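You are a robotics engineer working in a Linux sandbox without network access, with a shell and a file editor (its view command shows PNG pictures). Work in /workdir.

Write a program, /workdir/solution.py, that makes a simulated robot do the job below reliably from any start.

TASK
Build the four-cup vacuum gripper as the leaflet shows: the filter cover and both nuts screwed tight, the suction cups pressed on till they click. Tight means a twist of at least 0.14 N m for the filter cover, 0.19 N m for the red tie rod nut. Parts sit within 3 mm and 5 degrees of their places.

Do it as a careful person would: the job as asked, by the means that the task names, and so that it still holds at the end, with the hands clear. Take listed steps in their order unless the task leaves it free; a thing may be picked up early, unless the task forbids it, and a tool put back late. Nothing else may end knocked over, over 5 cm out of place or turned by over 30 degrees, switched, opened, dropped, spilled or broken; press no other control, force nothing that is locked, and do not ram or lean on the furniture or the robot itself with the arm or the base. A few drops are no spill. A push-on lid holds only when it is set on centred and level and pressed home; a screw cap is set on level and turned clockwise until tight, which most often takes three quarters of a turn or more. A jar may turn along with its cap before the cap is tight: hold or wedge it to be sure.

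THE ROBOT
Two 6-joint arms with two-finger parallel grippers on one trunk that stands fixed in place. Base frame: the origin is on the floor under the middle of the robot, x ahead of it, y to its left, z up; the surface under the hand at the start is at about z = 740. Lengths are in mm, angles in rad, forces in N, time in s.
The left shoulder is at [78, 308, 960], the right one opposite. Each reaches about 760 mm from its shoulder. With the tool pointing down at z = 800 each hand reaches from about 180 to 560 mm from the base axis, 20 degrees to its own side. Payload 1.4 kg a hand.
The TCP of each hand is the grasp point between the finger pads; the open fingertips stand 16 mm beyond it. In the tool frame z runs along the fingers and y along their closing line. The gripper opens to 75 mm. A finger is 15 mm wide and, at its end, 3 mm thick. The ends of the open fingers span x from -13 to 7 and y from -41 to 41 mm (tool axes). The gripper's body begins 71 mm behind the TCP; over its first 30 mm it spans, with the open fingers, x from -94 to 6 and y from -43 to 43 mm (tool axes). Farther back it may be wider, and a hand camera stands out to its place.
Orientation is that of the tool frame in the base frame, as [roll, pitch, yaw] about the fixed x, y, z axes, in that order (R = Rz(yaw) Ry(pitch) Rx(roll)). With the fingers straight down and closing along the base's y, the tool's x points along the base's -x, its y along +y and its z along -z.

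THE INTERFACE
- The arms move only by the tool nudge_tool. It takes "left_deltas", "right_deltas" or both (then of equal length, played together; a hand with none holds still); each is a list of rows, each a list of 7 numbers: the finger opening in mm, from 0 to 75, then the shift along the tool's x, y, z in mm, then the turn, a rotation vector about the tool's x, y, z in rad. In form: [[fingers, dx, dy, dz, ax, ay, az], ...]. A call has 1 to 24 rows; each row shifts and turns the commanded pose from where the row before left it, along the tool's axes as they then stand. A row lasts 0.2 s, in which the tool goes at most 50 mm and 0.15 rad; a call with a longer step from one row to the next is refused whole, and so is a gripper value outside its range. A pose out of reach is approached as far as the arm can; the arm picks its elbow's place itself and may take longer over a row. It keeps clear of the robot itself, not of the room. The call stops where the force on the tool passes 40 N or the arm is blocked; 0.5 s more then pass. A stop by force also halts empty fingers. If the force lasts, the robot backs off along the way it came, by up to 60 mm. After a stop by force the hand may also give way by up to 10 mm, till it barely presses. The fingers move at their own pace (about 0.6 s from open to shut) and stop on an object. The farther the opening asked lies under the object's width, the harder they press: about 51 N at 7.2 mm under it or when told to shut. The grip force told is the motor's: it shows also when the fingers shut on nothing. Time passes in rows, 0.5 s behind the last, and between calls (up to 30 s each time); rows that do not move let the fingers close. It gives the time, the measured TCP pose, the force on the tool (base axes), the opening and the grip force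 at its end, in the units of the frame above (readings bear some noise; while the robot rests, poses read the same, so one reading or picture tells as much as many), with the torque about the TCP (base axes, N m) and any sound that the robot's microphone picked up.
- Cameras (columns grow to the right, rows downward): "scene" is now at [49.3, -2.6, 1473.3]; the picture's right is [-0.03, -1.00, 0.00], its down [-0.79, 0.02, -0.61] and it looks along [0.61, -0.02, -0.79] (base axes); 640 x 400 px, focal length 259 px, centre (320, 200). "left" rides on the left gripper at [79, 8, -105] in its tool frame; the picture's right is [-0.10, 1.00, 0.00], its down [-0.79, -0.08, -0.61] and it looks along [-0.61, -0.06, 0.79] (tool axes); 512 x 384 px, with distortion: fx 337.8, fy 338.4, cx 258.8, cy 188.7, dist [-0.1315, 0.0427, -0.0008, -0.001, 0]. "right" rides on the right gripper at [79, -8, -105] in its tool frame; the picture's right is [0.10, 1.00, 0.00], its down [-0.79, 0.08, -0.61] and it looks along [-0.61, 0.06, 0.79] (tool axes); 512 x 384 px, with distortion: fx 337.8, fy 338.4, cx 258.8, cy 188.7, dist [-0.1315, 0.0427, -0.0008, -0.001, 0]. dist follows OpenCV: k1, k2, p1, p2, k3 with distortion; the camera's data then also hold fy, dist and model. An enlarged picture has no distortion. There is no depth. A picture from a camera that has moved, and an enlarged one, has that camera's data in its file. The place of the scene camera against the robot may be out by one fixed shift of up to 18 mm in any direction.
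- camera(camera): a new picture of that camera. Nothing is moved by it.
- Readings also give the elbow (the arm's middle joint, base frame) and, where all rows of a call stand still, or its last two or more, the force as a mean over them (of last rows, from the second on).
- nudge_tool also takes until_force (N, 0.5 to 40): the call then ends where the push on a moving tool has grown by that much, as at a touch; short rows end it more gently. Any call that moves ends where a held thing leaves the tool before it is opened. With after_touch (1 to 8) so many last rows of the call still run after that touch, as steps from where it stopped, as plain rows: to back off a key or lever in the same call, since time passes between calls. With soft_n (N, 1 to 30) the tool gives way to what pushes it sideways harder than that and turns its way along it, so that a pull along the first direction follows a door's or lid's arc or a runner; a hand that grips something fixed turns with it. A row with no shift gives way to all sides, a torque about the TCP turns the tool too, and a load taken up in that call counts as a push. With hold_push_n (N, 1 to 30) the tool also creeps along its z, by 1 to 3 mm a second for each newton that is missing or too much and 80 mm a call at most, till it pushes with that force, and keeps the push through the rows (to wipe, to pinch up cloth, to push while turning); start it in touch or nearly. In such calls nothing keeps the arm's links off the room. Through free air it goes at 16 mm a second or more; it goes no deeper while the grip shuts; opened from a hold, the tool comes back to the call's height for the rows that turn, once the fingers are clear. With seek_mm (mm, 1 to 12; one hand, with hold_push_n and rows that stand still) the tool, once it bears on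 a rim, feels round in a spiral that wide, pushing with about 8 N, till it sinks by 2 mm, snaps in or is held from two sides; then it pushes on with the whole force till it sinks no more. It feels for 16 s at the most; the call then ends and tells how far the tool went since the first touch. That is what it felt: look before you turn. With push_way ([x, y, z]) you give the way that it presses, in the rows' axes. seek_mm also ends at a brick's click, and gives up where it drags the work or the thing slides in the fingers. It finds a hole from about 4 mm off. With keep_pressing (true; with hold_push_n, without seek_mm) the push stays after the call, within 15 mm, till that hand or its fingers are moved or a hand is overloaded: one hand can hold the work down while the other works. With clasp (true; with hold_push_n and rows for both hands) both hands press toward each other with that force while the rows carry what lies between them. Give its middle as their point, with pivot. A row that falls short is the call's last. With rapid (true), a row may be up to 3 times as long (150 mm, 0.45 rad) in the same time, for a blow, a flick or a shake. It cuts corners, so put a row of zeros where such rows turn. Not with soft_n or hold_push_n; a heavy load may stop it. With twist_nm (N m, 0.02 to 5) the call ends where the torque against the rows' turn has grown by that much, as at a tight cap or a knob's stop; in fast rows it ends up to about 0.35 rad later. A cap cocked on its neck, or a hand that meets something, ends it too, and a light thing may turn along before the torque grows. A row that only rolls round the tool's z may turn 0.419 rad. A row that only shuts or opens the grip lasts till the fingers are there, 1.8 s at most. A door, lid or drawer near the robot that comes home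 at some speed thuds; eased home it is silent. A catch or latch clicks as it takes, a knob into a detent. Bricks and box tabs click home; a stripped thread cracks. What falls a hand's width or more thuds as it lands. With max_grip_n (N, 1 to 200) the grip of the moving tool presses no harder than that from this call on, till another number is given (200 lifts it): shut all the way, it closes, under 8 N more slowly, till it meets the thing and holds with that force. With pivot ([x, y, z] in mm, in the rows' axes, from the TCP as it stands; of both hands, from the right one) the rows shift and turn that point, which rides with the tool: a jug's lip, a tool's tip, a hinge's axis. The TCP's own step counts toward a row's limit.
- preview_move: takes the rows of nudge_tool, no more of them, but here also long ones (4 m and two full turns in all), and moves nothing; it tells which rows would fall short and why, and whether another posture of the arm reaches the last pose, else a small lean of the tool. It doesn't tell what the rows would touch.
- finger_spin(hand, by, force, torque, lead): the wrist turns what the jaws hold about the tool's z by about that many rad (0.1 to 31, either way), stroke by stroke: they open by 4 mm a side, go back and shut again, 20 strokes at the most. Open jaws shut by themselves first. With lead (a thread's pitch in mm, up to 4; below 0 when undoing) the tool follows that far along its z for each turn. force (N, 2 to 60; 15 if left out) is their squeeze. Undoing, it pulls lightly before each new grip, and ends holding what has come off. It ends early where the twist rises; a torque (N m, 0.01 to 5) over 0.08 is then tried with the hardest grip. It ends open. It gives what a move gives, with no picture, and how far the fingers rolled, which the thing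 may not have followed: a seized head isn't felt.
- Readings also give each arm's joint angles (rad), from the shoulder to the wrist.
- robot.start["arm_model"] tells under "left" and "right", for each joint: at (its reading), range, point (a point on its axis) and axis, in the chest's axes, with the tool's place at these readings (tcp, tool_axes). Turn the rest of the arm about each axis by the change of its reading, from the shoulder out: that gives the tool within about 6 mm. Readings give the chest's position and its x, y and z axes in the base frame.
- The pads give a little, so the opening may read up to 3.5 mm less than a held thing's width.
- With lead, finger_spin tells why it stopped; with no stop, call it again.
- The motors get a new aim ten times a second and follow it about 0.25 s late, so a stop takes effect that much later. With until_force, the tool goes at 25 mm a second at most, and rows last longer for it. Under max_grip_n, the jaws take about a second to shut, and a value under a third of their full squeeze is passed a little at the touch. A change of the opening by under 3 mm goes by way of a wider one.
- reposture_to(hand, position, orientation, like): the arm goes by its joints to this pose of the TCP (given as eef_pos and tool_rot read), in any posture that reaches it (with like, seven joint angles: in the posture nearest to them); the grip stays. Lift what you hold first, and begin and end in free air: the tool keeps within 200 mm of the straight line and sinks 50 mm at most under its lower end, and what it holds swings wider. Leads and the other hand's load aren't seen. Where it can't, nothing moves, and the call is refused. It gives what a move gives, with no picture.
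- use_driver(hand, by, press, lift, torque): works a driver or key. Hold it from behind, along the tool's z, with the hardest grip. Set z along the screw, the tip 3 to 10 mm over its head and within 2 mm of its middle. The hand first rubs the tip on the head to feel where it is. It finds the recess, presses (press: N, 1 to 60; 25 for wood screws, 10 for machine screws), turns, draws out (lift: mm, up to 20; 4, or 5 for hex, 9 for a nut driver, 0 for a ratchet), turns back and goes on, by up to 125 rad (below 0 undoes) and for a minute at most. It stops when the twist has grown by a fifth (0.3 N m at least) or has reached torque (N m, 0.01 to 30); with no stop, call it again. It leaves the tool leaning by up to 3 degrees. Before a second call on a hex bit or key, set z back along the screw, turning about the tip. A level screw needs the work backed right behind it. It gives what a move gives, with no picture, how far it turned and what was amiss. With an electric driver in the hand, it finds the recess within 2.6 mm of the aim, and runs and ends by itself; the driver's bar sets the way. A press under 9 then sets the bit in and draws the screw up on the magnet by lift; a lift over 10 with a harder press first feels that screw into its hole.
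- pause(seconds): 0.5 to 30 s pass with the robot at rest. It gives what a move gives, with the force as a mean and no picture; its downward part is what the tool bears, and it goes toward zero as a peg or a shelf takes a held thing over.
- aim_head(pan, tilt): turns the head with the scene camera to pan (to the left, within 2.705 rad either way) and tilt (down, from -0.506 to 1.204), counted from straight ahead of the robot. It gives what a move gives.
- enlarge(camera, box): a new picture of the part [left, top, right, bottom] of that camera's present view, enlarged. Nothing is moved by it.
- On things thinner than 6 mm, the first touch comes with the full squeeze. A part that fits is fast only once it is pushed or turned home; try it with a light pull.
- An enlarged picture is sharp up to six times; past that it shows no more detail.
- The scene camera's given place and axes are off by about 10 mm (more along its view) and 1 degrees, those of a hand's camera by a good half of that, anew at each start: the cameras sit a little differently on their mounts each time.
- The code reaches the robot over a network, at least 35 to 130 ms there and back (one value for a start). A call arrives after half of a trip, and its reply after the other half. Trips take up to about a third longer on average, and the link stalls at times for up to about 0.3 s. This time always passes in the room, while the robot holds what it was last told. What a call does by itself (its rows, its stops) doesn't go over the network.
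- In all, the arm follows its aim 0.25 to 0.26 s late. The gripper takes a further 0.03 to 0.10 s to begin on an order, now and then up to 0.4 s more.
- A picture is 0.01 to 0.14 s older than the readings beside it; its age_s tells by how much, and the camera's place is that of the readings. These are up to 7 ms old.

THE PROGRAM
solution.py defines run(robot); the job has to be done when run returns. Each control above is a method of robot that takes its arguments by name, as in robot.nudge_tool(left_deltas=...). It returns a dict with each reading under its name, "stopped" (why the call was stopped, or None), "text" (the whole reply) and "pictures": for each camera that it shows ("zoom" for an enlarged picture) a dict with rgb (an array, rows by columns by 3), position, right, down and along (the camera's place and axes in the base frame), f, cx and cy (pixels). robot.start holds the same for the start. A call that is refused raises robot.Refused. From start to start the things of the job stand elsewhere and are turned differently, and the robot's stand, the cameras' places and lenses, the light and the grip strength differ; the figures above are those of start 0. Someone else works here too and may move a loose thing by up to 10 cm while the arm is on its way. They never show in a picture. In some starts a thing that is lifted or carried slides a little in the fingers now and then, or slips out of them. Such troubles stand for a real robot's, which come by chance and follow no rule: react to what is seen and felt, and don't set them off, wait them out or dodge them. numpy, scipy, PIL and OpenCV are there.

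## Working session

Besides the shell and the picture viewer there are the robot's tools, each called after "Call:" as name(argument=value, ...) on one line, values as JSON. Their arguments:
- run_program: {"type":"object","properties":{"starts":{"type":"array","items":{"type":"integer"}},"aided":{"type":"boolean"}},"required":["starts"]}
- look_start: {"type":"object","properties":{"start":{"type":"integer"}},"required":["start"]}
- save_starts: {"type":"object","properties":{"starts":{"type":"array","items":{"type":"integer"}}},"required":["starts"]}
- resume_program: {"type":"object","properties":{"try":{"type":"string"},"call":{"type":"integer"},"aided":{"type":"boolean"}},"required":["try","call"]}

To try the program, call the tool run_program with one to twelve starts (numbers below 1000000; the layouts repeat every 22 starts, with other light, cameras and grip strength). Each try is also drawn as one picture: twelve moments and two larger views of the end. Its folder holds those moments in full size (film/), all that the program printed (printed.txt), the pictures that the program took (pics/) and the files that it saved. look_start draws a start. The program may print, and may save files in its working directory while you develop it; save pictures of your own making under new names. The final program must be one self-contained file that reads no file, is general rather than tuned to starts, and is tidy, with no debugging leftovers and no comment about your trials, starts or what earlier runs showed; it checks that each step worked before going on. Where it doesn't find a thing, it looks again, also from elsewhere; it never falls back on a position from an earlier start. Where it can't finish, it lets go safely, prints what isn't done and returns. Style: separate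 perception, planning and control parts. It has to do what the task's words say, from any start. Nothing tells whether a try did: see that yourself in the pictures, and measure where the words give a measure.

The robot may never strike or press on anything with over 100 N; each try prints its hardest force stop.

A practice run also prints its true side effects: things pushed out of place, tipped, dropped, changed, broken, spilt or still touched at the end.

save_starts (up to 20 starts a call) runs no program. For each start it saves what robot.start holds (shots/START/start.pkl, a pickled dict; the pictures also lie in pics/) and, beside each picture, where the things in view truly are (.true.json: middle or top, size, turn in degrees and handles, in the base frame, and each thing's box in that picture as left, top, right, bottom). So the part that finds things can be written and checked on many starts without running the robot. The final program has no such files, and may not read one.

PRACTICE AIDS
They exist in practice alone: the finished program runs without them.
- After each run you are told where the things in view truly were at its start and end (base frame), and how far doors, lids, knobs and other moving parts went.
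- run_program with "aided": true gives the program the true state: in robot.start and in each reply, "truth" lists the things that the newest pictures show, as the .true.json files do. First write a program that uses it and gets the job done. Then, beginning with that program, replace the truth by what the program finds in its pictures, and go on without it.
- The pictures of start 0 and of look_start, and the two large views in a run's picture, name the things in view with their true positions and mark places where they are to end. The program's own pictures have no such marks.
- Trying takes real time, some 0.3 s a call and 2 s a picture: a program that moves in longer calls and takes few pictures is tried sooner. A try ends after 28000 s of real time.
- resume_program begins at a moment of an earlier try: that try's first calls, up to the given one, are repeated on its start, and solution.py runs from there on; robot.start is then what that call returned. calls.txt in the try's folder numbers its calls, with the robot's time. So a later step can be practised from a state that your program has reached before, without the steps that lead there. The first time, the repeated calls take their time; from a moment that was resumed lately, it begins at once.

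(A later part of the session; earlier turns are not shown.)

```bash
cd /workdir && ls && wc -l src/*.py exp/hooks.py && cat mk.sh && ls runs | tail -20
```

```text
__pycache__
dev.py
exp
mk.sh
models0.py
mont.py
pics
py
rs.sh
runs
shapefit.py
shots
solution.py
src
start0
tmp
   197 src/a_base.py
   176 src/b_solids.py
   183 src/c_parts.py
   215 src/d_view.py
   391 src/e_find.py
   121 src/f_calibrate.py
   176 src/g_world.py
   488 src/h_plan.py
   196 src/i_control.py
   270 src/j_job.py
   334 src/k_build.py
    86 exp/hooks.py
  2833 total
#!/bin/bash
cat "$@" > /workdir/solution.py
021_start2
021_start3
021_start5
021_start6
021_start7
022_start0
022_start10
022_start11
022_start12
022_start17
022_start18
022_start19
022_start2
022_start3
022_start5
022_start6
022_start7
023_start5
023_start7
024_start5
```

```bash
cd /workdir && cat exp/hooks.py && cat tmp/mock.py
```

```text
# ---------------- development hooks ----------------
import pickle, time, base64, zlib
np.set_printoptions(precision=2, suppress=True, linewidth=200)
_LOG = open('log.txt', 'a')
CALLS = [0]
NOW = [0.0]
TRUTH = []
def say(*a):
    print(f'[{CALLS[0]} {NOW[0]:.0f}s]', *a, file=_LOG, flush=True)
_call = Rig.call
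LIMIT = [2500]
def _logged(self, name, **k):
    if NOW[0] > LIMIT[0]:
        LIMIT[0] += 150; say('TIME LIMIT'); raise Impasse
    try:
        r = _call(self, name, **k)
    except Setback as e:
        CALLS[0] += 1; say('REFUSED', name, e); raise
    CALLS[0] += 1; NOW[0] = r.get('time_s', NOW[0])
    for t in r.get('truth', []) if name in ('enlarge', 'camera') else []: TRUTH.append((CALLS[0], t))
    if name not in ('enlarge', 'camera'):
        opts = {a: b for a, b in k.items() if 'deltas' not in a}
        h = 'left' if 'left_deltas' in k or k.get('hand') == 'left' else 'right'
        lines = [l for l in r['text'].split('\n') if l and 'joints allow' not in l and not l.startswith(('left_', 'right_', 'time_s', 'chest', 'head pan'))]
        if h + '_eef_pos' in r:
            print(f'[{CALLS[0]} {NOW[0]:.1f}]', name[:5], h[0], len(k.get(h + '_deltas', [])), opts or '', 'p', r[h + '_eef_pos'], 'F', r.get(h + '_mean force', r[h + '_wrist_force']), 'T', r[h + '_ft_torque'],
                  'w', r[h + '_grip_width'], r[h + '_finger_force'], lines or '', file=open('moves.txt', 'a'))
    return r
Rig.call = _logged
KINDS = {k.name: k for k in BOARDS + [LEAFLET, FLANGE, CARRIER, KEEPER] + list(ROUND_KINDS)}
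def _p(p): return (p.R, p.p)
def _t(t): return t and (t.kind.name, _p(t.pose))
def _T(t): return t and Thing(KINDS[t[0]], Pose(*t[1]))
def state_of(job):
    w = job.world
    return dict(calls=CALLS[0], site=w.site and _p(w.site), close=[t in w.seen_close for t in w.loose], table=(_p(w.table.frame), w.table.half), scene=_p(w.scene_pose), things=[_t(t) for t in w.boards + [w.leaflet, w.assembly] + w.loose], filled=[SLOTS.index(s) for s in w.filled], over=list(w.filled.values()),
                arms={h: dict(values=a.model.values, sightings=[(q, _p(s), W) for q, s, W in a.model.sightings], seat=(_p(a.model.seat_seen), a.model.seat_weight),
                              push=a.push, hold=a.hold and (_t(a.hold.thing), a.hold.hand, (a.hold.channel[1], 0, 0, 0.0, a.hold.place), _p(a.hold.pose), a.hold.opening, a.hold.cost), balance=a.balance, opening=a.opening, load=_t(a.load), lens={k: v for k, v in a.lens.items() if k != 'rgb'}) for h, a in job.arms.items()})
def restore_world(w, d):
    w.table = Table.__new__(Table); w.table.frame, w.table.half = Pose(*d['table'][0]), d['table'][1]; w.scene_pose = Pose(*d['scene'])
    T = [_T(t) for t in d['things']]; w.boards, w.leaflet, w.assembly, w.loose = T[:2], T[2], T[3], T[4:]
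    w.site = d.get('site') and Pose(*d['site']); w.seen_close = [t for t, c in zip(w.loose, d.get('close', [])) if c]
    for k, h in zip(d['filled'], d.get('over', [0.0] * 20)): w.fill(SLOTS[k], h)
    return w
def restore_model(m, a):
    m.adopt(a['values']); m.sightings = [(q, Pose(*s), W) for q, s, W in a['sightings']]; m.seat_seen, m.seat_weight = Pose(*a['seat'][0]), a['seat'][1]
    return m
def resumed(cls, robot, blob):
    d = pickle.loads(zlib.decompress(base64.b64decode(blob)))
    if 'left_eef_pos' not in robot.start:
        robot.start = robot.pause(seconds=0.5); d['calls'] += 1
    robot.start = dict(robot.start, pictures={h: d['arms'][h]['lens'] for h in SIDE})
    job = cls(robot); restore_world(job.world, d); CALLS[0] = d['calls']; job.to_do = SLOTS[len(job.world.filled):]
    for h, a in d['arms'].items():
        arm = job.arms[h]; restore_model(arm.model, a); arm.balance, arm.opening, arm.load = a['balance'], a['opening'], _T(a['load']); arm.push = a.get('push', 0.0); h = a.get('hold'); arm.hold = h and Grip(_T(h[0]), h[1], Hold(*h[2]), Pose(*h[3]), h[4], h[5])
    return job
def checkpoint(job, label):
    pickle.dump(state_of(job), open(f'state_{CALLS[0]:04d}.pkl', 'wb')); say('CHECKPOINT', label)
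def shot(job, arm, view, bodies, others, label):
    im = (255 * np.clip(view.rgb / np.percentile(view.rgb, 99.5), 0, 1) ** .8).astype(np.uint8); im = cv2.resize(im, None, fx=2, fy=2, interpolation=cv2.INTER_CUBIC)
    if bodies:
        for p in (Outline(view, bodies, others, 3).pixels + .5) * 2 - .5: im[int(round(p[1])), int(round(p[0]))] = (255, 0, 255)
    cv2.imwrite(f'v{CALLS[0]:04d}_{label}.jpg', im[..., ::-1], [1, 88])
    pickle.dump(dict(state=state_of(job), hand=arm.hand, q=arm.q, width=arm.width, picture=view.picture, pose=_p(view.pose)), open(f'v{CALLS[0]:04d}_{label}.pkl', 'wb'))
def tw(a, b):
    t = a.twist_to(b); return f'{t[:3].round(2)} {(t[3:] / RAD).round(1)}'
def truth(*names):
    return [(t['name'][-7:], t['centre'], t['yaw'], t['tilt'], t['foot_top_z']) for c, t in TRUTH if c == CALLS[0] and any(n in t['name'] for n in names)]
def desc(g): return f"{g.hand[0]}{g.channel[1] or ''} dir{round(azimuth(-g.pose.R[:,0])/RAD)} lean{round(slant_of(g.pose.R.T@UP)/RAD)} sl{round(g.slant/RAD)} op{g.opening:.0f}"
def first_line(job): return job.rig.reading['text'].split('time_s')[0].strip().replace('\n', ' | ')[:230]
def versus(thing):
    key = {'carrier bar': 'carrier', 'keeper bar': 'keeper', 'filter element': 'element'}.get(thing.kind.name, thing.kind.name.split()[-1])
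    m = thing.pose(thing.kind.shape.middle)
    c = [t for k, t in TRUTH if k == CALLS[0] and key in t['name'] and (key != 'cup' or 'suction' in t['name'])]
    if not c: return ''
    t = min(c, key=lambda t: norm(vec(*t['centre']) - m))
    return f"TRUE{(vec(*t['centre']) - m).round(1)} tilt{t['tilt']} yaw{t['yaw']}"
def overview(job, view):
    im = (255 * np.clip(view.rgb / np.percentile(view.rgb, 99.5), 0, 1) ** .8).astype(np.uint8)
    for p in Outline(view, job.world.bodies(), (), 3).pixels: im[int(round(p[1])), int(round(p[0]))] = (255, 0, 255)
    cv2.imwrite(f'v{CALLS[0]:04d}_scan.jpg', im[..., ::-1], [1, 88])
    pic = dict(view.picture, rgb=view.picture['rgb'].astype(np.float16))
    pickle.dump(dict(state=state_of(job), picture=pic), open(f'v{CALLS[0]:04d}_scan.pkl', 'wb'))
    w = job.world; say('SURVEY missing', [(k.name, w.missing(k)) for k in ROUND_KINDS + (CARRIER, KEEPER) if w.missing(k)], versus(w.assembly))
import dev, sys, time, traceback
from dev import *
from tmp.scan import load_world
G=dev.__dict__; LOG=[]
def desc(g): return f"{g.hand[0]}{g.channel[1] or ''} d{round(azimuth(-g.pose.R[:,0])/RAD)} l{round(slant_of(g.pose.R.T@UP)/RAD)} s{round(g.slant/RAD)} o{g.opening:.0f}"
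G.update(say=lambda *a: LOG.append(' '.join(map(str,a))) if a[0] in ('PLAN','SETBACK','HINDRANCE','SITE','BAD') else None, shot=lambda *a:None, checkpoint=lambda *a:None, tw=lambda *a:'', versus=lambda *a:'', first_line=lambda *a:'', desc=desc, overview=lambda *a:None)
say=G['say']
class Fake:
    class Refused(Exception): pass
    def __init__(s):
        s.t=0; s.n=0; s.pose={h:tool_pose(h,vec(0.1,0.3,1.5,1.3,1.57,0.1)) for h in SIDE}; s.start=s.reply(); s.start['pictures']={h:None for h in SIDE}
    def reply(s):
        r=dict(stopped=None,text='')
        for h,p in s.pose.items():
            r.update({h+'_eef_pos':p.p,h+'_tool_rot':Rotation.from_matrix(p.R).as_euler('xyz'),h+'_wrist_force':[0,0,0],h+'_ft_torque':[0,0,0],h+'_joint angles':[0]*7})
        return r
    def nudge_tool(s,**k):
        h='left' if 'left_deltas' in k else 'right'; rows=k[h+'_deltas']; s.t+=.6+.2*len(rows); s.n+=1; worst=9
        for r in rows:
            if norm(r[1:4])>50 or norm(r[4:])>.15 or not 0<=r[0]<=75: raise s.Refused(str(np.round(r,2)))
            s.pose[h]=s.pose[h]*Pose(rot(r[4:]),r[1:4]); worst=min(worst,joint_slack(joints_for(h,s.pose[h].R,s.pose[h].p)))
        if worst<-0.05: say('BAD','slack',round(worst,2),traceback.extract_stack()[-5].name,traceback.extract_stack()[-6].name)
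        return s.reply()
G['giving']=lambda *a: np.zeros(6)
Arm.width=property(lambda a: a.opening if a.opening>0 else a.fake)
Arm.twist=property(lambda a: 0.4)
class Mock(Builder):
    def survey(s):
        for arm in s.arms.values(): s.park(arm)
        s.world.carried=False
    def get_ready(s): s.survey()
    def search(s,kind):
        say('BAD','search',kind.name); s.world.loose.append(Thing(kind,Pose(None,(685,-268,740))))
    def sight(s,arm,thing): s.rig.robot.n+=7; return s.world.replace(thing,thing.at(thing.pose))
    def take(s,thing,grip): s.arms[grip.hand].fake=grip.place[1]; return super().take(thing,grip)
    def inspect(s,arm): s.rig.robot.n+=7; return True
    def press_on(s,*a): super().press_on(*a); return True
    def find_assembly(s,arm,view=None): s.rig.robot.n+=7; return s.world.assembly.pose
    def height_over_seat(s,arm,slot):
        s.rig.robot.n+=7
        if slot.kind.torque: s.world.fill(slot,slot.depth-1)
        return 0.0
    def start_thread(s,*a): super().start_thread(*a); return True
    def regrip(s,arm,slot,squeeze): arm.fake=slot.kind.grip[1]; return super().regrip(arm,slot,squeeze)
import json
def setup(k):
    r=Fake(); b=Mock(r); b.world=w=load_world(k)
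    T=json.load(open(glob.glob(f'/workdir/shots/{k}/pics/*scene*true.json')[0]))['things']
    A=[];B=[]
    for t in w.loose:
        if t.kind.round:
            c=min((vec(*x['centre']) for x in T),key=lambda c:norm(c-t.middle))
            if norm(c-t.middle)<32: A.append(c[:2]);B.append(t.middle[:2])
    M=cv2.estimateAffinePartial2D(np.array(A),np.array(B),ransacReprojThreshold=4)[0]; ang=math.atan2(M[1,0],M[0,0])
    for h,a in b.arms.items():
        v=ArmModel.USUAL.copy(); s=shoulder(h); c=vec(500,s[1]); v[6:8]=M[:,:2]@c+M[:,2]-(rot_z(ang)[:2,:2]@(c-s[:2])+s[:2]); v[11]=ang; a.model.adopt(v)
    return r,b
def mock(k,verbose=False):
    LOG.clear(); t0=time.time(); r,b=setup(k); G['print']=lambda *a:None
    try: b.build()
    except Impasse: pass
    except Exception: LOG.append('BAD '+traceback.format_exc()[-700:])
    b.finish()
    short=[l for l in LOG if not l.startswith('PLAN')]; plans=[l for l in LOG if l.startswith('PLAN')]
    print(k,'left',len(b.to_do),'sim',round(r.t),'cpu',round(time.time()-t0),'legs',len(plans),'maxcost',max(float(l.split()[-2]) for l in plans) if plans else None,'|',' | '.join(LOG if verbose else dict.fromkeys(short)).replace('| PLAN','\n   PLAN'),flush=True)
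    return b
if __name__=='__main__':
    for k in sys.argv[1:]:
        if k!='-v': mock(int(k),'-v' in sys.argv)
```

```bash
cd /workdir && (./py tmp/mock.py 0 1 2 3 4 5 6 7 8 9 > tmp/m1.txt 2>&1 &) ; (./py tmp/mock.py 10 11 12 13 14 15 16 17 18 19 > tmp/m2.txt 2>&1 &) ; cat src/i_control.py src/j_job.py
```

```text
# ======================================================================================
# Control: the robot's calls
# ======================================================================================

ROW_SHIFT, ROW_TURN, MOST_ROWS = 45.0, 0.14, 24
HAND_PICTURE, SCENE_PICTURE = vec(512, 384), vec(640, 400)


def picture_pose(picture):
    axes = np.c_[picture['right'], picture['down'], picture['along']]
    return Pose(Rotation.from_matrix(axes).as_matrix(), picture['position'])


class Rig:
    """The robot and its newest readings."""

    def __init__(self, robot):
        self.robot, self.reading, self.snaps = robot, robot.start, 0

    def call(self, name, **arguments):
        try:
            reply = getattr(self.robot, name)(**arguments)
        except self.robot.Refused as refusal:
            raise Setback(f'the robot refused {name}: {refusal}')
        if 'left_eef_pos' in reply:
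            self.reading = reply
        self.snaps += any('heard' in line and ('snap' in line or 'click' in line) for line in reply['text'].splitlines())
        return reply

    def enlarge(self, camera, box):
        return self.call('enlarge', camera=camera, box=[float(edge) for edge in box])['pictures']['zoom']

    def scan_table(self):
        """The table in one picture, stitched from enlargements by the scene camera, and that camera's pose."""
        whole = self.call('camera', camera='scene')['pictures']['scene']
        view = View(whole, picture_pose(whole))
        corners = view.project([(x, y, TABLE_Z + 10) for x in (185, 860) for y in (-660, 780)])
        low, high = np.maximum(corners.min(0), 0), np.minimum(corners.max(0), SCENE_PICTURE)
        tile = SCENE_PICTURE / 4
        counts = np.ceil((high - low - (20, 15)) / (tile - (20, 15))).astype(int)
        starts = [np.linspace(low[k], high[k] - tile[k], counts[k]).round() for k in range(2)]
        return stitch([self.enlarge('scene', (u, v, u + tile[0], v + tile[1])) for v in starts[1] for u in starts[0]]), view.pose


class Arm:
    """Moves one hand by its true pose, and looks through its camera.

    The joints are soft. `push` is the downward force that the hand is meant to put on what it touches, or
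    minus the weight that it carries; the command leads the joints by as much as they give way under it.
    A move counts from where the arm is; one that goes `onward` counts from where the last one was aimed,
    so that whatever a touch has kept the arm from doing is taken back."""

    def __init__(self, rig, hand):
        self.rig, self.hand, self.model = rig, hand, ArmModel(hand)
        self.lens = rig.reading['pictures'][hand]
        self.opening, self.balance, self.load, self.hold = 75.0, np.ones(3), None, None
        self.push, self.aim = 0.0, self.q
        outward = SIDE[hand] * 0.55
        self.parking = self.joints(Pose(tool_axes(outward, 0.55), shoulder(hand) + 290 * heading(outward) + 190 * UP))

    def read(self, name):
        return self.rig.reading[f'{self.hand}_{name}']

    @property
    def read_pose(self):
        return Pose(Rotation.from_euler('xyz', self.read('tool_rot')).as_matrix(), self.read('eef_pos'))

    @property
    def q(self):
        pose = self.read_pose
        q = joints_for(self.hand, pose.R, pose.p)
        return np.delete(self.read('joint angles'), 2) if np.isnan(q).any() else q

    @property
    def pose(self):
        return self.model.tool(self.q)

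    @property
    def width(self):
        return float(self.read('grip_width'))

    @property
    def twist(self):
        """The torque against a clockwise turn."""
        return float(self.read('ft_torque')[2])

    @property
    def held(self):
        """The load at its place in the base frame."""
        return self.load.at(self.pose * self.load.pose)

    @property
    def parked(self):
        return np.abs(self.q - self.parking).max() < 0.1

    def joints(self, pose):
        q = self.model.joints(pose)
        if np.isnan(q).any():
            raise Setback('a pose is out of reach')
        return q

    def send(self, rows, **options):
        """Plays rows till they end or the robot stops; gives the reason for the stop, or None."""
        for first in range(0, len(rows), MOST_ROWS):
            reply = self.rig.call('nudge_tool', **{self.hand + '_deltas': rows[first:first + MOST_ROWS]}, **options)
            if reply['stopped']:
                self.push, self.aim = min(self.push, 0.0), self.q
                return reply['stopped']
        return None

    def grip(self, opening, **options):
        self.opening = opening
        self.send([[float(opening)] + [0.0] * 6], **options)

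    def play(self, path, push=None, onward=False, **options):
        """Goes through joint readings, one a row, and on the first rows changes over to a new push."""
        change = 0.0 if push is None else push - self.push
        pushes = self.push + change * np.minimum(1, np.arange(len(path) + 1) / min(len(path), 1 + abs(change) // 3))
        poses = [tool_pose(self.hand, q + giving(self.hand, q, -force * UP))
                 for q, force in zip([self.aim if onward else self.q] + list(path), pushes)]
        steps = [a.inv() * b for a, b in zip(poses, poses[1:])]
        self.push, self.aim = pushes[-1], path[-1]
        return self.send([[float(value) for value in (self.opening, *step.p, *rotvec(step.R))] for step in steps], **options)

    def travel(self, corners, pace=1.0):
        """Goes through joint readings in straight lines of the joints."""
        path, last = [], self.q
        for corner in corners:
            for count in itertools.count(1):
                leg = list(np.linspace(last, corner, count + 1))
                poses = [tool_pose(self.hand, q) for q in leg]
                steps = np.array([a.twist_to(b) for a, b in zip(poses, poses[1:])])
                if np.all(np.linalg.norm(steps.reshape(-1, 2, 3), axis=2) <= pace * vec(ROW_SHIFT, ROW_TURN)):
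                    break
            path, last = path + leg[1:], corner
        return self.play(path)

    def move(self, goal, step=6.0, push=None, onward=False):
        """Goes to a pose in a straight line, by about so many mm a row, starting and ending gently."""
        start = self.model.tool(self.aim) if onward else self.pose
        twist, change = start.twist_to(goal), 0.0 if push is None else abs(push - self.push)
        count = math.ceil(max(norm(twist[:3]) / step, norm(twist[3:]) / (step * 0.005), change / 3, 3))
        shares = 0.5 - 0.5 * np.cos(np.r_[1:count + 1, count] * math.pi / count)
        return self.play([self.joints(start.nudged(twist * share)) for share in shares], push, onward)

    def descend(self, goal, heights):
        """Comes down toward a pose by stages; each one corrects what the friction of the joints has left."""
        for stage in [goal.shifted(height * UP) for height in heights]:
            self.move(stage)
            for _ in range(2):
                if norm(self.pose.p - stage.p) > 4.0:
                    say('again', tw(self.pose, stage))  #dev
                    self.move(self.pose.nudged(0.6 * self.pose.twist_to(stage)), 1.5)
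            if norm(self.pose.p - stage.p) > 6.0:
                self.move(self.pose.shifted(25 * UP))
                raise Setback('the hand does not get where it should')

    def press(self, push):
        self.move(self.model.tool(self.aim), push=push, onward=True)

    def seek(self, radius, push=5.0):
        """Lets the robot feel round for the mouth that the load rests beside, and push it in."""
        way = [float(value) for value in self.pose.R.T @ -UP]
        self.send([[float(self.opening)] + [0.0] * 6] * 2, hold_push_n=push, seek_mm=radius, push_way=way)
        force = self.read('wrist_force')[2]
        self.push, self.aim = force if force > 3 else 0.0, self.q

    def roll(self, goal, step, push=None, onward=False, **options):
        """Goes to a pose by turning evenly about the vertical, by about so many rad a row."""
        start = self.model.tool(self.aim) if onward else self.pose
        twist = start.twist_to(goal)
        count = max(2, math.ceil(norm(twist[3:]) / step), math.ceil(norm(twist[:3]) / 4))
        return self.play([self.joints(start.nudged(twist * k / count)) for k in range(1, count + 1)], push, onward, **options)

    def relax(self):
        """Stops pressing on what the hand touches."""
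        self.move(self.pose, push=0.0, onward=True)

    def box_around(self, points, least):
        """The part of the camera's plain picture, at least so many pixels wide, that shows some points."""
        local = self.model.camera(self.q).inv()(points)
        flat = local[:, :2] / np.maximum(local[:, 2:], 20)
        square = np.minimum((flat ** 2).sum(1, keepdims=True), 1.2)
        k1, k2 = self.lens['dist'][:2]
        pixels = flat * (1 + k1 * square + k2 * square ** 2) * self.lens['f'] + (self.lens['cx'], self.lens['cy'])
        size = HAND_PICTURE * np.clip((np.ptp(pixels, axis=0) / HAND_PICTURE).max(), least / HAND_PICTURE[0], 1)
        low = np.clip((pixels.min(0) + pixels.max(0) - size) / 2, 0, HAND_PICTURE - size)
        return (*low, *(low + size))

    def look(self, points=None, least=128):
        """A view through the hand's camera, enlarged to the given points if there are any."""
        box = (0, 0, *HAND_PICTURE) if points is None else self.box_around(points, least)
        screens = [(hand_shape(self.width, 0.7), self.model.mount.inv())]
        return View(self.rig.enlarge(self.hand, box), self.model.camera(self.q), self.balance, screens)


# ======================================================================================
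# Control: getting ready, and handling the parts
# ======================================================================================

HOVER = 40.0
SEARCH_POINTS = [vec(x, y, TABLE_Z) for x in (650, 480, 310) for y in (-300, -80, 140, -520, 360, 560)]


class Handler:
    """Looks at the table, and takes and leaves things with either arm."""

    def __init__(self, robot):
        self.rig, self.world, self.grips_in_use = Rig(robot), World(), []
        self.arms = {hand: Arm(self.rig, hand) for hand in SIDE}
        self.models = {hand: arm.model for hand, arm in self.arms.items()}

    def planner(self, *without):
        return Planner(self.world, self.models, self.world.things(*without))

    def go(self, arm, q):
        """Brings an arm to some joint readings by a way that is clear, with the other arm out of that way."""
        for other in self.arms.values():
            if other is not arm:
                self.park(other)
        self.travel(arm, q)

    def travel(self, arm, q):
        load = arm.load.pose(box_surface(*arm.load.shape.box_corners[[0, -1]], 15)) if arm.load else NO_LOAD
        legs = self.planner().route(arm.hand, arm.q, q, max(arm.opening, arm.width), load)
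        if legs is None:
            raise Setback('no clear way for the arm was found')
        stopped = arm.travel([corner for leg in legs if leg for corner in leg + leg[-1:]], 0.7 if arm.load else 1.0)
        if stopped:
            raise Setback(f'the arm was stopped on its way: {stopped}')

    def park(self, arm):
        if self.world.table is None:
            arm.travel([arm.parking])
        elif not arm.parked:
            self.travel(arm, arm.parking)

    def survey(self):
        """Finds everything on the table anew."""
        for arm in self.arms.values():
            self.park(arm)
        self.rig.call('aim_head', pan=0.0, tilt=1.0)
        view = self.world.read(*self.rig.scan_table())
        overview(self, view)  #dev

    def search(self, kind):
        """Looks for a part of which none is known, from the head and then through the hands' cameras."""
        self.survey()
        for point in SEARCH_POINTS:
            if self.world.parts(kind):
                return
            arm = min(self.arms.values(), key=lambda arm: norm(point - shoulder(arm.hand)))
            for q in viewpoints(self.planner(), arm.hand, [point], 1):
                arm.opening = 75.0
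                self.go(arm, q)
                view = self.take_bearing(arm)
                self.world.add_round_parts(view, 1.0)
                shot(self, arm, view, self.world.bodies(), [], 'search')  #dev
        if not self.world.parts(kind):
            raise Setback(f'no {kind.name} is to be seen')

    def get_ready(self):
        """Finds the things on the table, and by the large ones where the hands truly are."""
        world = self.world
        self.survey()
        before = world.boards + [world.assembly]
        for arm in self.arms.values():
            self.calibrate(arm)
        self.survey()
        for old, new in zip(before, world.boards + [world.assembly]):
            if norm(old.middle - new.middle) > 4 or abs(math.sin(old.pose.yaw - new.pose.yaw)) > 0.04:
                raise Setback(f'the {old.kind.name} has been moved')

    def calibrate(self, arm):
        """Learns where a hand and its camera truly are, from views of the flange and the nearer board."""
        flange = self.world.assembly.pose.p
        board = min((board.pose.p for board in self.world.boards), key=lambda p: norm(p - shoulder(arm.hand)))
        arm.model.forget()
        arm.opening = 75.0
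        for landmarks in ([flange], [(flange + board) / 2, board]):
            for q in viewpoints(self.planner(), arm.hand, landmarks, 5):
                self.go(arm, q)
                if not arm.model.seat_weight.any():
                    self.find_fingers(arm)
                self.take_bearing(arm)
        say('calibrated', len(arm.model.sightings), np.array([norm(m) for m in arm.model.misfits()]))  #dev
        if len(arm.model.sightings) < 5 or not arm.model.seat_weight.any():
            raise Setback(f'the {arm.hand} camera does not recognise the table')

    def find_fingers(self, arm):
        shots = []
        for opening in (20.0, 75.0):
            arm.grip(opening)
            shots.append((arm.look().picture, arm.width))
        seat, information, support = locate_fingers(shots[::-1], arm.model.mount)
        if support > 0.7:
            arm.model.learn_seat(seat, information)

    def take_bearing(self, arm):
        """Improves the model of an arm from what its camera sees now, and gives that view."""
        world, view = self.world, arm.look()
        if not arm.model.sightings:
            arm.balance = table_balance(view, TABLE_POINTS)
            view = View(view.picture, view.pose, arm.balance, view.screens)
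        fit = locate_camera(view, world.bodies(world.leaflet), [world.leaflet.body], len(arm.model.sightings) < 5)
        if fit.support > 0.62:
            arm.model.learn(arm.q, view.pose, fit.information)
        view.pose = arm.model.camera(arm.q)
        return view

    def sight(self, arm, thing):
        """A thing at the pose where the hand's camera finds it, close to where it was thought to be."""
        view = arm.look(thing.pose(thing.shape.box_corners), 256)
        sighting = sight_part(view, thing, self.world)
        shot(self, arm, view, [sighting.thing.body], self.world.bodies(thing), 'sight')  #dev
        say('sight', thing.kind.name, round(sighting.fit.support, 2), round(float(sighting.share), 2), tw(thing.pose, sighting.thing.pose), versus(sighting.thing))  #dev
        if sighting.fit.support < (0.35 if sighting.share > 0.22 else 0.5):
            self.world.forget(thing)
            raise Setback(f'the {thing.kind.name} is not where it was')
        return self.world.replace(thing, sighting.thing)

    def take(self, thing, grip):
        """Picks a thing up with the grip that comes closest to the planned one, unless a close look calls for a new plan."""
        arm, kind = self.arms[grip.hand], thing.kind
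        arm.opening = grip.opening
        self.go(arm, arm.joints(grip.pose.shifted(HOVER * UP)))
        thing = self.sight(arm, thing)
        grip = self.planner(thing).grip_like(grip, thing)
        if grip is None:
            return False
        arm.opening = grip.opening
        top = thing.pose(thing.shape.extremes)[:, 2].max() if kind.round else 0.0
        clear = max(6.0, top + 3 - grip.pose((0, 0, 16))[2])
        arm.descend(grip.pose, (clear + 6, clear, 0))
        say('at grip', tw(arm.pose, grip.pose))  #dev
        arm.grip(0.0, max_grip_n=kind.squeeze)
        arm.load, arm.hold = pinched(grip.thing.at(arm.pose.inv() * grip.thing.pose), grip.place), grip
        self.world.remove(thing)
        if abs(arm.width - grip.place[1]) > 4:
            say('width', arm.width, grip.place[1])  #dev
            self.let_go(arm, grip.opening)
            raise Setback(f'the fingers missed the {kind.name}')
        arm.move(arm.pose.shifted(HOVER * UP), 7, -kind.weight)
        self.inspect(arm)
        return True

    def check_hold(self, arm):
        if arm.width < arm.hold.place[1] - 8:
            kind, arm.load = arm.load.kind, None
            raise Setback(f'the {kind.name} has slipped out of the fingers')

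    def inspect(self, arm):
        """Finds how the load lies in the fingers; tells whether it was recognised."""
        held = arm.held
        view = arm.look(held.pose(held.shape.box_corners), 170)
        self.check_hold(arm)
        pose, support = sight_load(view, held, arm.pose, self.world.bodies())
        arm.load = held.at(arm.pose.inv() * pose)
        shot(self, arm, view, [arm.held.body], [], 'load')  #dev
        pad = Pose(None, arm.hold.place[0] * UP)  #dev
        say('load', round(support, 2), tw(arm.pose.inv() * held.pose * pad, arm.load.pose * pad), 'at', (arm.load.pose * pad).p, arm.width, versus(arm.held))  #dev
        return support > 0.3

    def let_go(self, arm, opening, rise=HOVER):
        arm.grip(min(75.0, opening))
        arm.load = None
        arm.move(arm.pose.shifted(rise * UP), 8, 0.0)

    def put_down(self, arm, grip):
        """Leaves the load on the table, as near to the resting pose of the planned grip as the hand allows."""
        self.go(arm, arm.joints(grip.pose.shifted(25 * UP)))
        self.inspect(arm)
        pose, rise = self.planner().leaving_pose(arm.load, grip)
        say('put down', rise)  #dev
        arm.descend(pose.shifted(max(0.0, rise - 1.5) * UP), (11, 5))
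        arm.move(pose.shifted((-2 if rise < 1.5 else rise - 1.5) * UP))
        arm.relax()
        rest = arm.held
        self.let_go(arm, grip.opening)
        return self.sight(arm, self.world.add(settled(rest, grip.thing)))

    def fetch(self, things, goals_of):
        """Takes one of some things of a kind, by way of stopovers if need be, with a grip that suits one of
        the goals that a planner is asked for. Gives the arm and the grip of that goal."""
        world, kind = self.world, things[0].kind
        for _ in range(10):
            planner = self.planner(*things * (not kind.round))
            goals = goals_of(planner)
            leg = planner.transfer(things, goals)
            drag = kind in HOLE_TOP and goals and (leg is None or leg[0] > 3.2) and planner.drag(things[0])
            if drag:
                things = [self.pull_closer(things[0], *drag)]
                continue
            if leg is None:
                self.make_room(things, bool(goals))
                continue
            _, thing, taking, leaving = leg
            arm, last = self.arms[taking.hand], any(leaving is goal[0] for goal in goals)
            self.grips_in_use = [taking, leaving]
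            say('PLAN', kind.name, thing.middle, desc(taking), '>', desc(leaving), round(leg[0], 1), 'final' if last else 'stop')  #dev
            if not self.take(thing, taking):
                things = [world.assembly if kind is FLANGE else world.loose[-1]]
            elif last:
                return arm, leaving
            else:
                things = [self.put_down(arm, leaving)]
        raise Setback(f'the {kind.name} could not be brought into the right grip')

    def pull_closer(self, bar, drag, hand, start):
        """Sets the shut fingers into an end hole of a bar and draws it over the table; gives it as it then lies."""
        arm = self.arms[hand]
        say('PLAN', 'DRAG', bar.middle, hand, drag.hole, drag.stroke, start.axis, drag.bars[-1].middle, round(drag.bars[-1].pose.yaw / RAD), 0, 'drag')  #dev
        arm.opening = 50.0
        self.go(arm, arm.joints(start.shifted(HOVER * UP)))
        seen = self.sight(arm, bar)
        start = start.shifted(seen.pose(drag.hole) - bar.pose(drag.hole))
        self.world.forget(seen)
        arm.grip(0.0, max_grip_n=20.0)
        arm.descend(start, (15, 6))
        arm.move(start.shifted(-3 * UP), push=2.5)
        arm.move(start.shifted(drag.stroke - 3 * UP), 8, onward=True)
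        arm.relax()
        arm.move(arm.pose.shifted(HOVER * UP))
        self.world.loose.append(drag.bars[-1])
        self.survey()
        return self.world.parts(bar.kind)[0]

    def set_aside(self, thing):
        self.put_down(*self.fetch([thing], lambda planner: planner.resting_goals(thing.kind)))

    def make_room(self, things, seat_is_free):
        """Sets aside a part that keeps the hand from some things, or from the assembly."""
        hindrance = self.planner().hindrance(things if seat_is_free else [self.world.assembly])
        say('HINDRANCE', hindrance and (hindrance.kind.name, hindrance.middle))  #dev
        if hindrance is None:
            raise Setback(f'no way was found to handle the {things[0].kind.name}')
        self.set_aside(hindrance)

    def free_hands(self):
        """Puts down whatever a hand still holds."""
        for arm in self.arms.values():
            if arm.load:
                arm.grip(0.0)
                if arm.width < arm.hold.place[1] - 8:
                    arm.load = None
                else:
                    self.grips_in_use = [onward_costs(self.planner().resting_goals(arm.load.kind))(arm.hold)[1] or arm.hold]
                    self.put_down(arm, *self.grips_in_use)


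def pinched(load, place):
    """A load as the closing fingers leave it: midway between them and square to their pads."""
    if not load.kind.round and place != FLANGE_NECK:
        point, across = load.pose((load.pose.inv()(PAD)[0], 0, place[0])), load.pose.R[:, 1]
        turn = turn_onto(across, vec(0, math.copysign(1, across[1]), 0))
    else:
        point, turn = load.pose(place[0] * UP), turn_onto(load.pose.axis, load.pose.axis * (1, 0, 1))
    return load.at(load.pose.turned_about(turn, point).shifted((0, -point[1], 0)))


def settled(thing, planned):
    """A thing that has been let go near a planned resting pose, as it comes to rest."""
    pose = Pose(turn_onto(thing.pose.axis, planned.pose.axis) @ thing.pose.R, planned.pose.p)
    return thing.at(pose.shifted((thing.middle - pose(thing.shape.middle)) * (1, 1, 0)))
```

```bash
cd /workdir && cat src/k_build.py
```

```text
# ======================================================================================
# Control: the steps of the leaflet
# ======================================================================================

ATTEMPTS, MOST_STROKES, MOST_TAPS = 6, 40, 8
SEEN, HIGHEST_SEAT = 0.47, 3.5


class Builder(Handler):
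    """Puts the parts in their places one after the other."""

    def __init__(self, robot):
        super().__init__(robot)
        self.to_do = list(SLOTS)

    def build(self):
        self.persist(self.get_ready)
        checkpoint(self, 'ready')  #dev
        self.persist(self.set_up_flange)
        self.fill_slots()

    def fill_slots(self):
        while self.to_do:
            slot = self.to_do[0]
            checkpoint(self, f'before {slot.kind.name} {slot.at[0]}')  #dev
            arm = self.persist(self.place, slot)
            if slot.kind.torque:
                checkpoint(self, f'screw {slot.kind.name} {arm.hand}')  #dev
                self.persist(self.screw, arm, slot)
            self.to_do.remove(slot)
        checkpoint(self, 'end')  #dev

    def persist(self, step, *arguments):
        """Does a step; after a setback it frees the hands, looks at the table and does it again in another way."""
        for attempt in range(ATTEMPTS):
            try:
                if attempt:
                    self.free_hands()
                    self.survey()
                return step(*arguments)
            except Setback as setback:
                say('SETBACK', setback)  #dev
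                print(f'Setback: {setback}.')
                self.world.failed_grips += self.grips_in_use
                self.grips_in_use = []
        raise Impasse

    def set_up_flange(self):
        """Stands the flange where the hands can screw on it, after clearing that place."""
        world, world.site = self.world, None
        _, site, in_the_way = min(building_sites(world, self.models), key=lambda site: site[0], default=(None,) * 3)
        if site is None:
            raise Setback('there is no room to build in')
        say('SITE', site.pose.p, round(site.pose.yaw / RAD), [part.kind.name for part in in_the_way])  #dev
        world.site = site.pose
        for part in in_the_way:
            if part in world.loose:
                self.set_aside(part)
        flange = self.put_down(*self.fetch([world.assembly], lambda planner: planner.seating_goals(site)))
        if norm(flange.pose.p - site.pose.p) > 12:
            raise Setback('the flange does not stand where it should')

    def find_assembly(self, arm, view=None):
        """Brings the pose of the assembly up to date with what a hand's camera sees."""
        assembly, view = self.world.assembly, view or arm.look()
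        others = self.world.bodies(assembly) + ([arm.held.body] if arm.load else [])
        fit = sight_assembly(view, assembly, others)
        shot(self, arm, view, [(assembly.shape, fit.motion * assembly.pose)], others, 'assembly')  #dev
        say('assembly', round(fit.support, 2), fit.count, tw(assembly.pose, fit.motion * assembly.pose), versus(assembly.at(fit.motion * assembly.pose)))  #dev
        if fit.support < 0.42:
            raise Setback('the flange is not where it was')
        self.world.replace(assembly, assembly.at(fit.motion * assembly.pose))
        return fit.motion * assembly.pose

    def height_over_seat(self, arm, slot):
        """How far over its seat a part that has been let go is seen, or None if it is not there."""
        world, view = self.world, arm.look()
        frame = self.find_assembly(arm, view)
        seated, others = Thing(slot.kind, frame * Pose(None, slot.at)), [(world.assembly_without(slot).shape, frame)]
        height, support = sight_height(view, seated, others, min(slot.depth, 20) + 3)
        shot(self, arm, view, [(seated.shape, seated.pose.shifted(height * UP))], others, 'verify')  #dev
        say('VERIFY', slot.kind.name, round(height, 1), round(support, 2), versus(seated))  #dev
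        if slot.kind.torque and support > SEEN:
            world.fill(slot, max(height, 0.0))
        return height if support > SEEN else None

    def place(self, slot):
        """Fetches a part, joins it to the assembly and looks whether it has stayed in its place; gives the arm."""
        world, kind = self.world, slot.kind
        if not world.parts(kind):
            self.search(kind)
        arm, grip = self.fetch(world.parts(kind), lambda planner: planner.seating_goals(world.seat(slot), slot.depth))
        for attempt in range(3):
            over = self.insert(arm, slot, grip)
            left_at, load, width = arm.pose, arm.load, arm.width
            world.fill(slot, max(0.0, over) if kind.torque else 0.0)
            self.let_go(arm, grip.opening, max(HOVER, slot.depth - 20))
            height = self.height_over_seat(arm, slot)
            if kind.torque or (attempt or slot.captive if height is None else height < HIGHEST_SEAT):
                return arm
            arm.descend(left_at, (20, 10, 0))
            arm.grip(0.0, max_grip_n=kind.squeeze)
            say('TAKE BACK', arm.width, width)  #dev
            if abs(arm.width - width) > 1.2:
                self.let_go(arm, grip.opening, max(HOVER, slot.depth - 20))
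                if slot.captive:
                    return arm
                world.vacate(slot)
                raise Setback(f'the {kind.name} has not stayed in its place')
            world.vacate(slot)
            arm.load = load
            arm.move(arm.pose.shifted((slot.depth + 30) * UP), 5, -kind.weight)
        raise Setback(f'the {kind.name} does not stay in its place')

    def insert(self, arm, slot, grip):
        """Slides the load into its place, starts it on its thread or presses it on; gives how far it is from its seat."""
        kind = slot.kind
        join = self.start_thread if kind.torque else self.press_on if kind is CUP else self.slide_in
        misses = []
        self.hover(arm, slot, grip)
        for _ in range(3 if kind is SPRING else 6):
            seated = self.line_up(arm, slot, grip)
            aim = seated.shifted(next_offset(misses[1:]))
            arm.descend(aim.shifted(slot.depth * UP), (9, 5.5, 2.5))
            say('before', aim.p - seated.p, tw(seated.shifted(slot.depth * UP), arm.pose))  #dev
            joined = join(arm, slot, grip, aim)
            self.check_hold(arm)
            arm.relax()
            if joined:
                return arm.pose.p[2] - seated.p[2]
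            misses += [] if kind is SPRING else [aim.p - seated.p]
            arm.move(arm.pose.shifted((seated.p[2] + slot.depth + 14 - arm.pose.p[2]) * UP), 5, -kind.weight)
            if not kind.round:
                self.hover(arm, slot, grip)
        raise Setback(f'the {kind.name} does not go into its place')

    def hover(self, arm, slot, grip):
        """Brings the load over its place; a bar stays aside, where it does not hide the assembly."""
        mouth = grip.pose.shifted(slot.depth * UP)
        if slot.kind.round:
            self.go(arm, arm.joints(mouth.shifted(30 * UP)))
            arm.move(seating_pose(arm.load, slot, self.find_assembly(arm), grip.pose).shifted((slot.depth + 14) * UP))
        else:
            asides = [mouth.shifted(mouth.R @ (50, side, 0) * (1, 1, 0) + 45 * UP) for side in (-55, 55)]
            self.go(arm, max((arm.model.joints(pose) for pose in asides), key=joint_slack))

    def line_up(self, arm, slot, grip):
        """Looks at the assembly and the load, and gives the tool pose that seats it."""
        frame = self.find_assembly(arm)
        recognised = self.inspect(arm)
        seated = seating_pose(arm.load, slot, frame, grip.pose)
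        if not recognised or angle_between(seated.axis, grip.pose.axis) > 15 * RAD:
            raise Setback(f'the {slot.kind.name} does not lie in the fingers as it should')
        if not slot.kind.round:
            arm.move(seated.shifted((slot.depth + 25) * UP), 10)
        return seated

    def slide_in(self, arm, slot, grip, seated):
        """Gets the load into the mouth of its place and slides it down."""
        def left_to_go():
            return arm.pose.p[2] - seated.p[2]

        if not (self.tap_in if slot.kind is SPRING else self.feel_in)(arm, seated.shifted(slot.depth * UP)):
            return False
        rise = self.planner().rise(arm.hand, seated, grip.opening)
        rise = min(rise, slot.kind.free_fall) if rise > 2 else 0.0
        arm.move(Pose(seated.R, (*arm.pose.p[:2], seated.p[2] + rise)), 6, 0.0 if rise else 1.5)
        if left_to_go() > rise + 2.5:
            arm.press(7.0)
        say('  SHORT', slot.kind.name, round(rise, 1), tw(seated, arm.pose), arm.read('wrist_force'))  #dev
        return left_to_go() < rise + HIGHEST_SEAT

    def feel_in(self, arm, mouth):
        """Lowers a load into a mouth that guides it, and feels round if it bears on the rim."""
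        arm.move(mouth.shifted(-6 * UP), 2)
        say('  tap', tw(mouth, arm.pose), arm.read('wrist_force'))  #dev
        if arm.pose.p[2] > mouth.p[2] - 4:
            arm.seek(3.0)
            say('  seek', tw(mouth, arm.pose), arm.read('wrist_force'), first_line(self))  #dev
        return arm.pose.p[2] < mouth.p[2] - 4

    def tap_in(self, arm, mouth):
        """Taps round with a load that would rather stick to the rim of its mouth than slide on it, till it sinks in."""
        misses, aim = [], mouth
        for _ in range(MOST_TAPS):
            arm.move(aim.shifted(-8.5 * UP), 2.5, onward=True)
            say('  TAP', len(misses), aim.p - mouth.p, tw(mouth, arm.pose), arm.read('wrist_force'))  #dev
            if arm.pose.p[2] < mouth.p[2] - 4.5:
                return True
            misses.append(arm.pose.p - mouth.p)
            aim = mouth.shifted(next_offset(misses))
            above = (max(miss[2] for miss in misses) + 3) * UP
            arm.move(Pose(mouth.R, (*arm.model.tool(arm.aim).p[:2], mouth.p[2])).shifted(above), onward=True)
            arm.move(aim.shifted(above))
        return False

    def turning_grips(self, arm, slot):
        world = self.world
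        planner = Planner(world, self.models, world.things(world.assembly) + [world.assembly_without(slot)])
        return planner.turning_range(world.seat(slot), arm.hand)

    def start_thread(self, arm, slot, grip, seated):
        """Sets the load on its thread, gives it a first turn and tries with a light pull whether it has taken."""
        arm.move(seated.shifted((slot.depth - 8) * UP), 2)
        say('  tap', tw(seated, arm.pose), arm.read('wrist_force'))  #dev
        if arm.pose.p[2] - seated.p[2] > slot.depth - 0.7:
            arm.seek(2.5)
            say('  seek', tw(seated, arm.pose), arm.read('wrist_force'), first_line(self))  #dev
        arm.move(Pose(seated.R, arm.pose.p), push=0.0)
        span = max(3, len(self.turning_grips(arm, slot)) - 1) * DIRECTIONS[1]
        arm.roll(arm.pose.turned_about(rot_z(-span), arm.held.pose.p), 0.08, 4.0)
        say('  turned', round(span / RAD), tw(seated, arm.pose), arm.read('wrist_force'), arm.twist, first_line(self))  #dev
        arm.relax()
        low = arm.pose
        arm.move(low.shifted(7 * UP))
        lifted = arm.pose.p[2] - low.p[2]
        say('  pull', tw(low, arm.pose), arm.read('wrist_force'))  #dev
        arm.move(low, onward=True)
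        return lifted < 2.5

    def press_on(self, arm, slot, grip, seated):
        """Sets a cup on its stud, feels for that if need be, and presses till it clicks."""
        snaps = self.rig.snaps
        arm.move(seated.shifted((slot.depth - 8) * UP), 2)
        say('  tap', tw(seated, arm.pose), arm.read('wrist_force'), first_line(self))  #dev
        if self.rig.snaps == snaps:
            arm.seek(2.5)
            say('  seek', tw(seated, arm.pose), arm.read('wrist_force'), first_line(self))  #dev
        for push in (8, 12, 16):
            if self.rig.snaps == snaps:
                arm.press(push)
                say('  press', push, tw(seated, arm.pose), arm.read('wrist_force'), arm.width, first_line(self))  #dev
        return self.rig.snaps > snaps

    def regrip(self, arm, slot, squeeze):
        """Grips a part on its thread at the start of a stroke; gives its axis point and the angle of the stroke."""
        for _ in range(2):
            run = self.turning_grips(arm, slot)
            if len(run) < 3:
                raise Setback(f'the hand has no room to turn the {slot.kind.name}')
            if norm(arm.pose.twist_to(run[0].pose)[:3]) > 25:
                self.go(arm, arm.joints(run[0].pose.shifted(HOVER * UP)))
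                self.find_assembly(arm)
        arm.roll(run[0].pose, 0.13, 0.0)
        seat = self.world.seat(slot).pose.p
        self.height_over_seat(arm, slot)
        shift = (self.world.seat(slot).pose.p - seat) * (1, 1, 0)
        if norm(arm.pose.p - run[0].pose.p - shift) > 1.5:
            arm.move(run[0].pose.shifted(shift))
        arm.grip(0.0, max_grip_n=squeeze)
        if abs(arm.width - slot.kind.grip[1]) > 4:
            self.let_go(arm, slot.kind.grip[1] + 11)
            raise Setback(f'the fingers missed the {slot.kind.name}')
        return arm.pose(PAD), (len(run) - 1) * DIRECTIONS[1]

    def screw(self, arm, slot):
        """Turns a part down its thread, stroke by stroke, and tightens it once it resists."""
        resists, push, doubts, arm.opening = False, 9.0, 0, slot.kind.grip[1] + 11
        for _ in range(MOST_STROKES):
            axis, span = self.regrip(arm, slot, 45.0 if resists else 15.0)
            start, tight = arm.pose, False
            if resists:
                twist = self.tighten(arm, slot, [start.turned_about(rot_z(-angle), axis) for angle in np.arange(0.07, span, 0.07)], push)
                resists, tight = twist > 0.12, twist > 1.35 * slot.kind.torque
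                push = min(push + 4 * resists, 21.0)
            else:
                resists = arm.roll(start.turned_about(rot_z(-span), axis), 0.1, 2.5, twist_nm=0.1) or arm.twist > 0.12
                say('stroke', round(span / RAD), tw(start, arm.pose), arm.twist, first_line(self))  #dev
            arm.relax()
            arm.grip(slot.kind.grip[1] + 11)
            if tight:
                self.let_go(arm, arm.opening)
                height, doubts = self.height_over_seat(arm, slot), doubts + 1
                if doubts > 2 or height is not None and height < HIGHEST_SEAT - 0.5:
                    self.world.fill(slot)
                    return
        self.let_go(arm, arm.opening)
        raise Setback(f'the {slot.kind.name} does not get tight')

    def tighten(self, arm, slot, poses, push):
        """Turns in small steps, pressing down so that the flange stays put; gives the twist that was reached."""
        arm.press(push)
        twists = []
        for pose in poses:
            arm.play([arm.joints(pose)] * 2, onward=True)
            twists.append(arm.twist)
            if np.mean(twists[-3:]) > slot.kind.torque + 0.11 or np.sum(np.greater(twists, 0.16)) > 5:
                break
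        say('TIGHTEN', push, np.array(twists), tw(poses[len(twists) - 1], arm.pose), first_line(self))  #dev
        return np.mean(twists[-3:])

    def finish(self):
        """Leaves both hands empty and clear, and tells what is not done."""
        def clear_away():
            self.free_hands()
            for arm in self.arms.values():
                self.park(arm)

        try:
            self.persist(clear_away)
        except Impasse:
            print('The hands could not be parked.')
        left = [slot.kind.name for slot in self.to_do]
        print('Not done: ' + ', '.join(left) + '.' if left else 'The vacuum gripper is built.')


def seating_pose(load, slot, frame, near):
    """The tool pose, turned no more than need be from a given one, that has a load in its place."""
    held = near * load.pose
    if slot.kind.round:
        R = turn_onto(held.axis, frame.axis) @ held.R
    else:
        R = max((frame.R, frame.R @ rot_z(math.pi)), key=lambda R: R[:, 0] @ held.R[:, 0])
    return Pose(R, frame(slot.at)) * load.pose.inv()


def next_offset(misses, reach=1.2):
    """The level offset from an estimated place that is best tried next, when those before did not come within reach of it."""
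    grid = np.array([(x, y, 0) for x in np.linspace(-5, 5, 41) for y in np.linspace(-5, 5, 41)])
    belief = (1 + (grid ** 2).sum(1) / 6) ** -3
    for miss in misses:
        belief *= 0.03 + ramp(np.linalg.norm((grid - miss)[:, :2], axis=1), reach - 0.4, reach + 0.4)
    return grid[np.argmax((cdist(grid, grid) < reach) @ belief)]


def run(robot):
    builder = Builder(robot)
    try:
        builder.build()
    except Impasse:
        print('This step has failed too often.')
    builder.finish()
```

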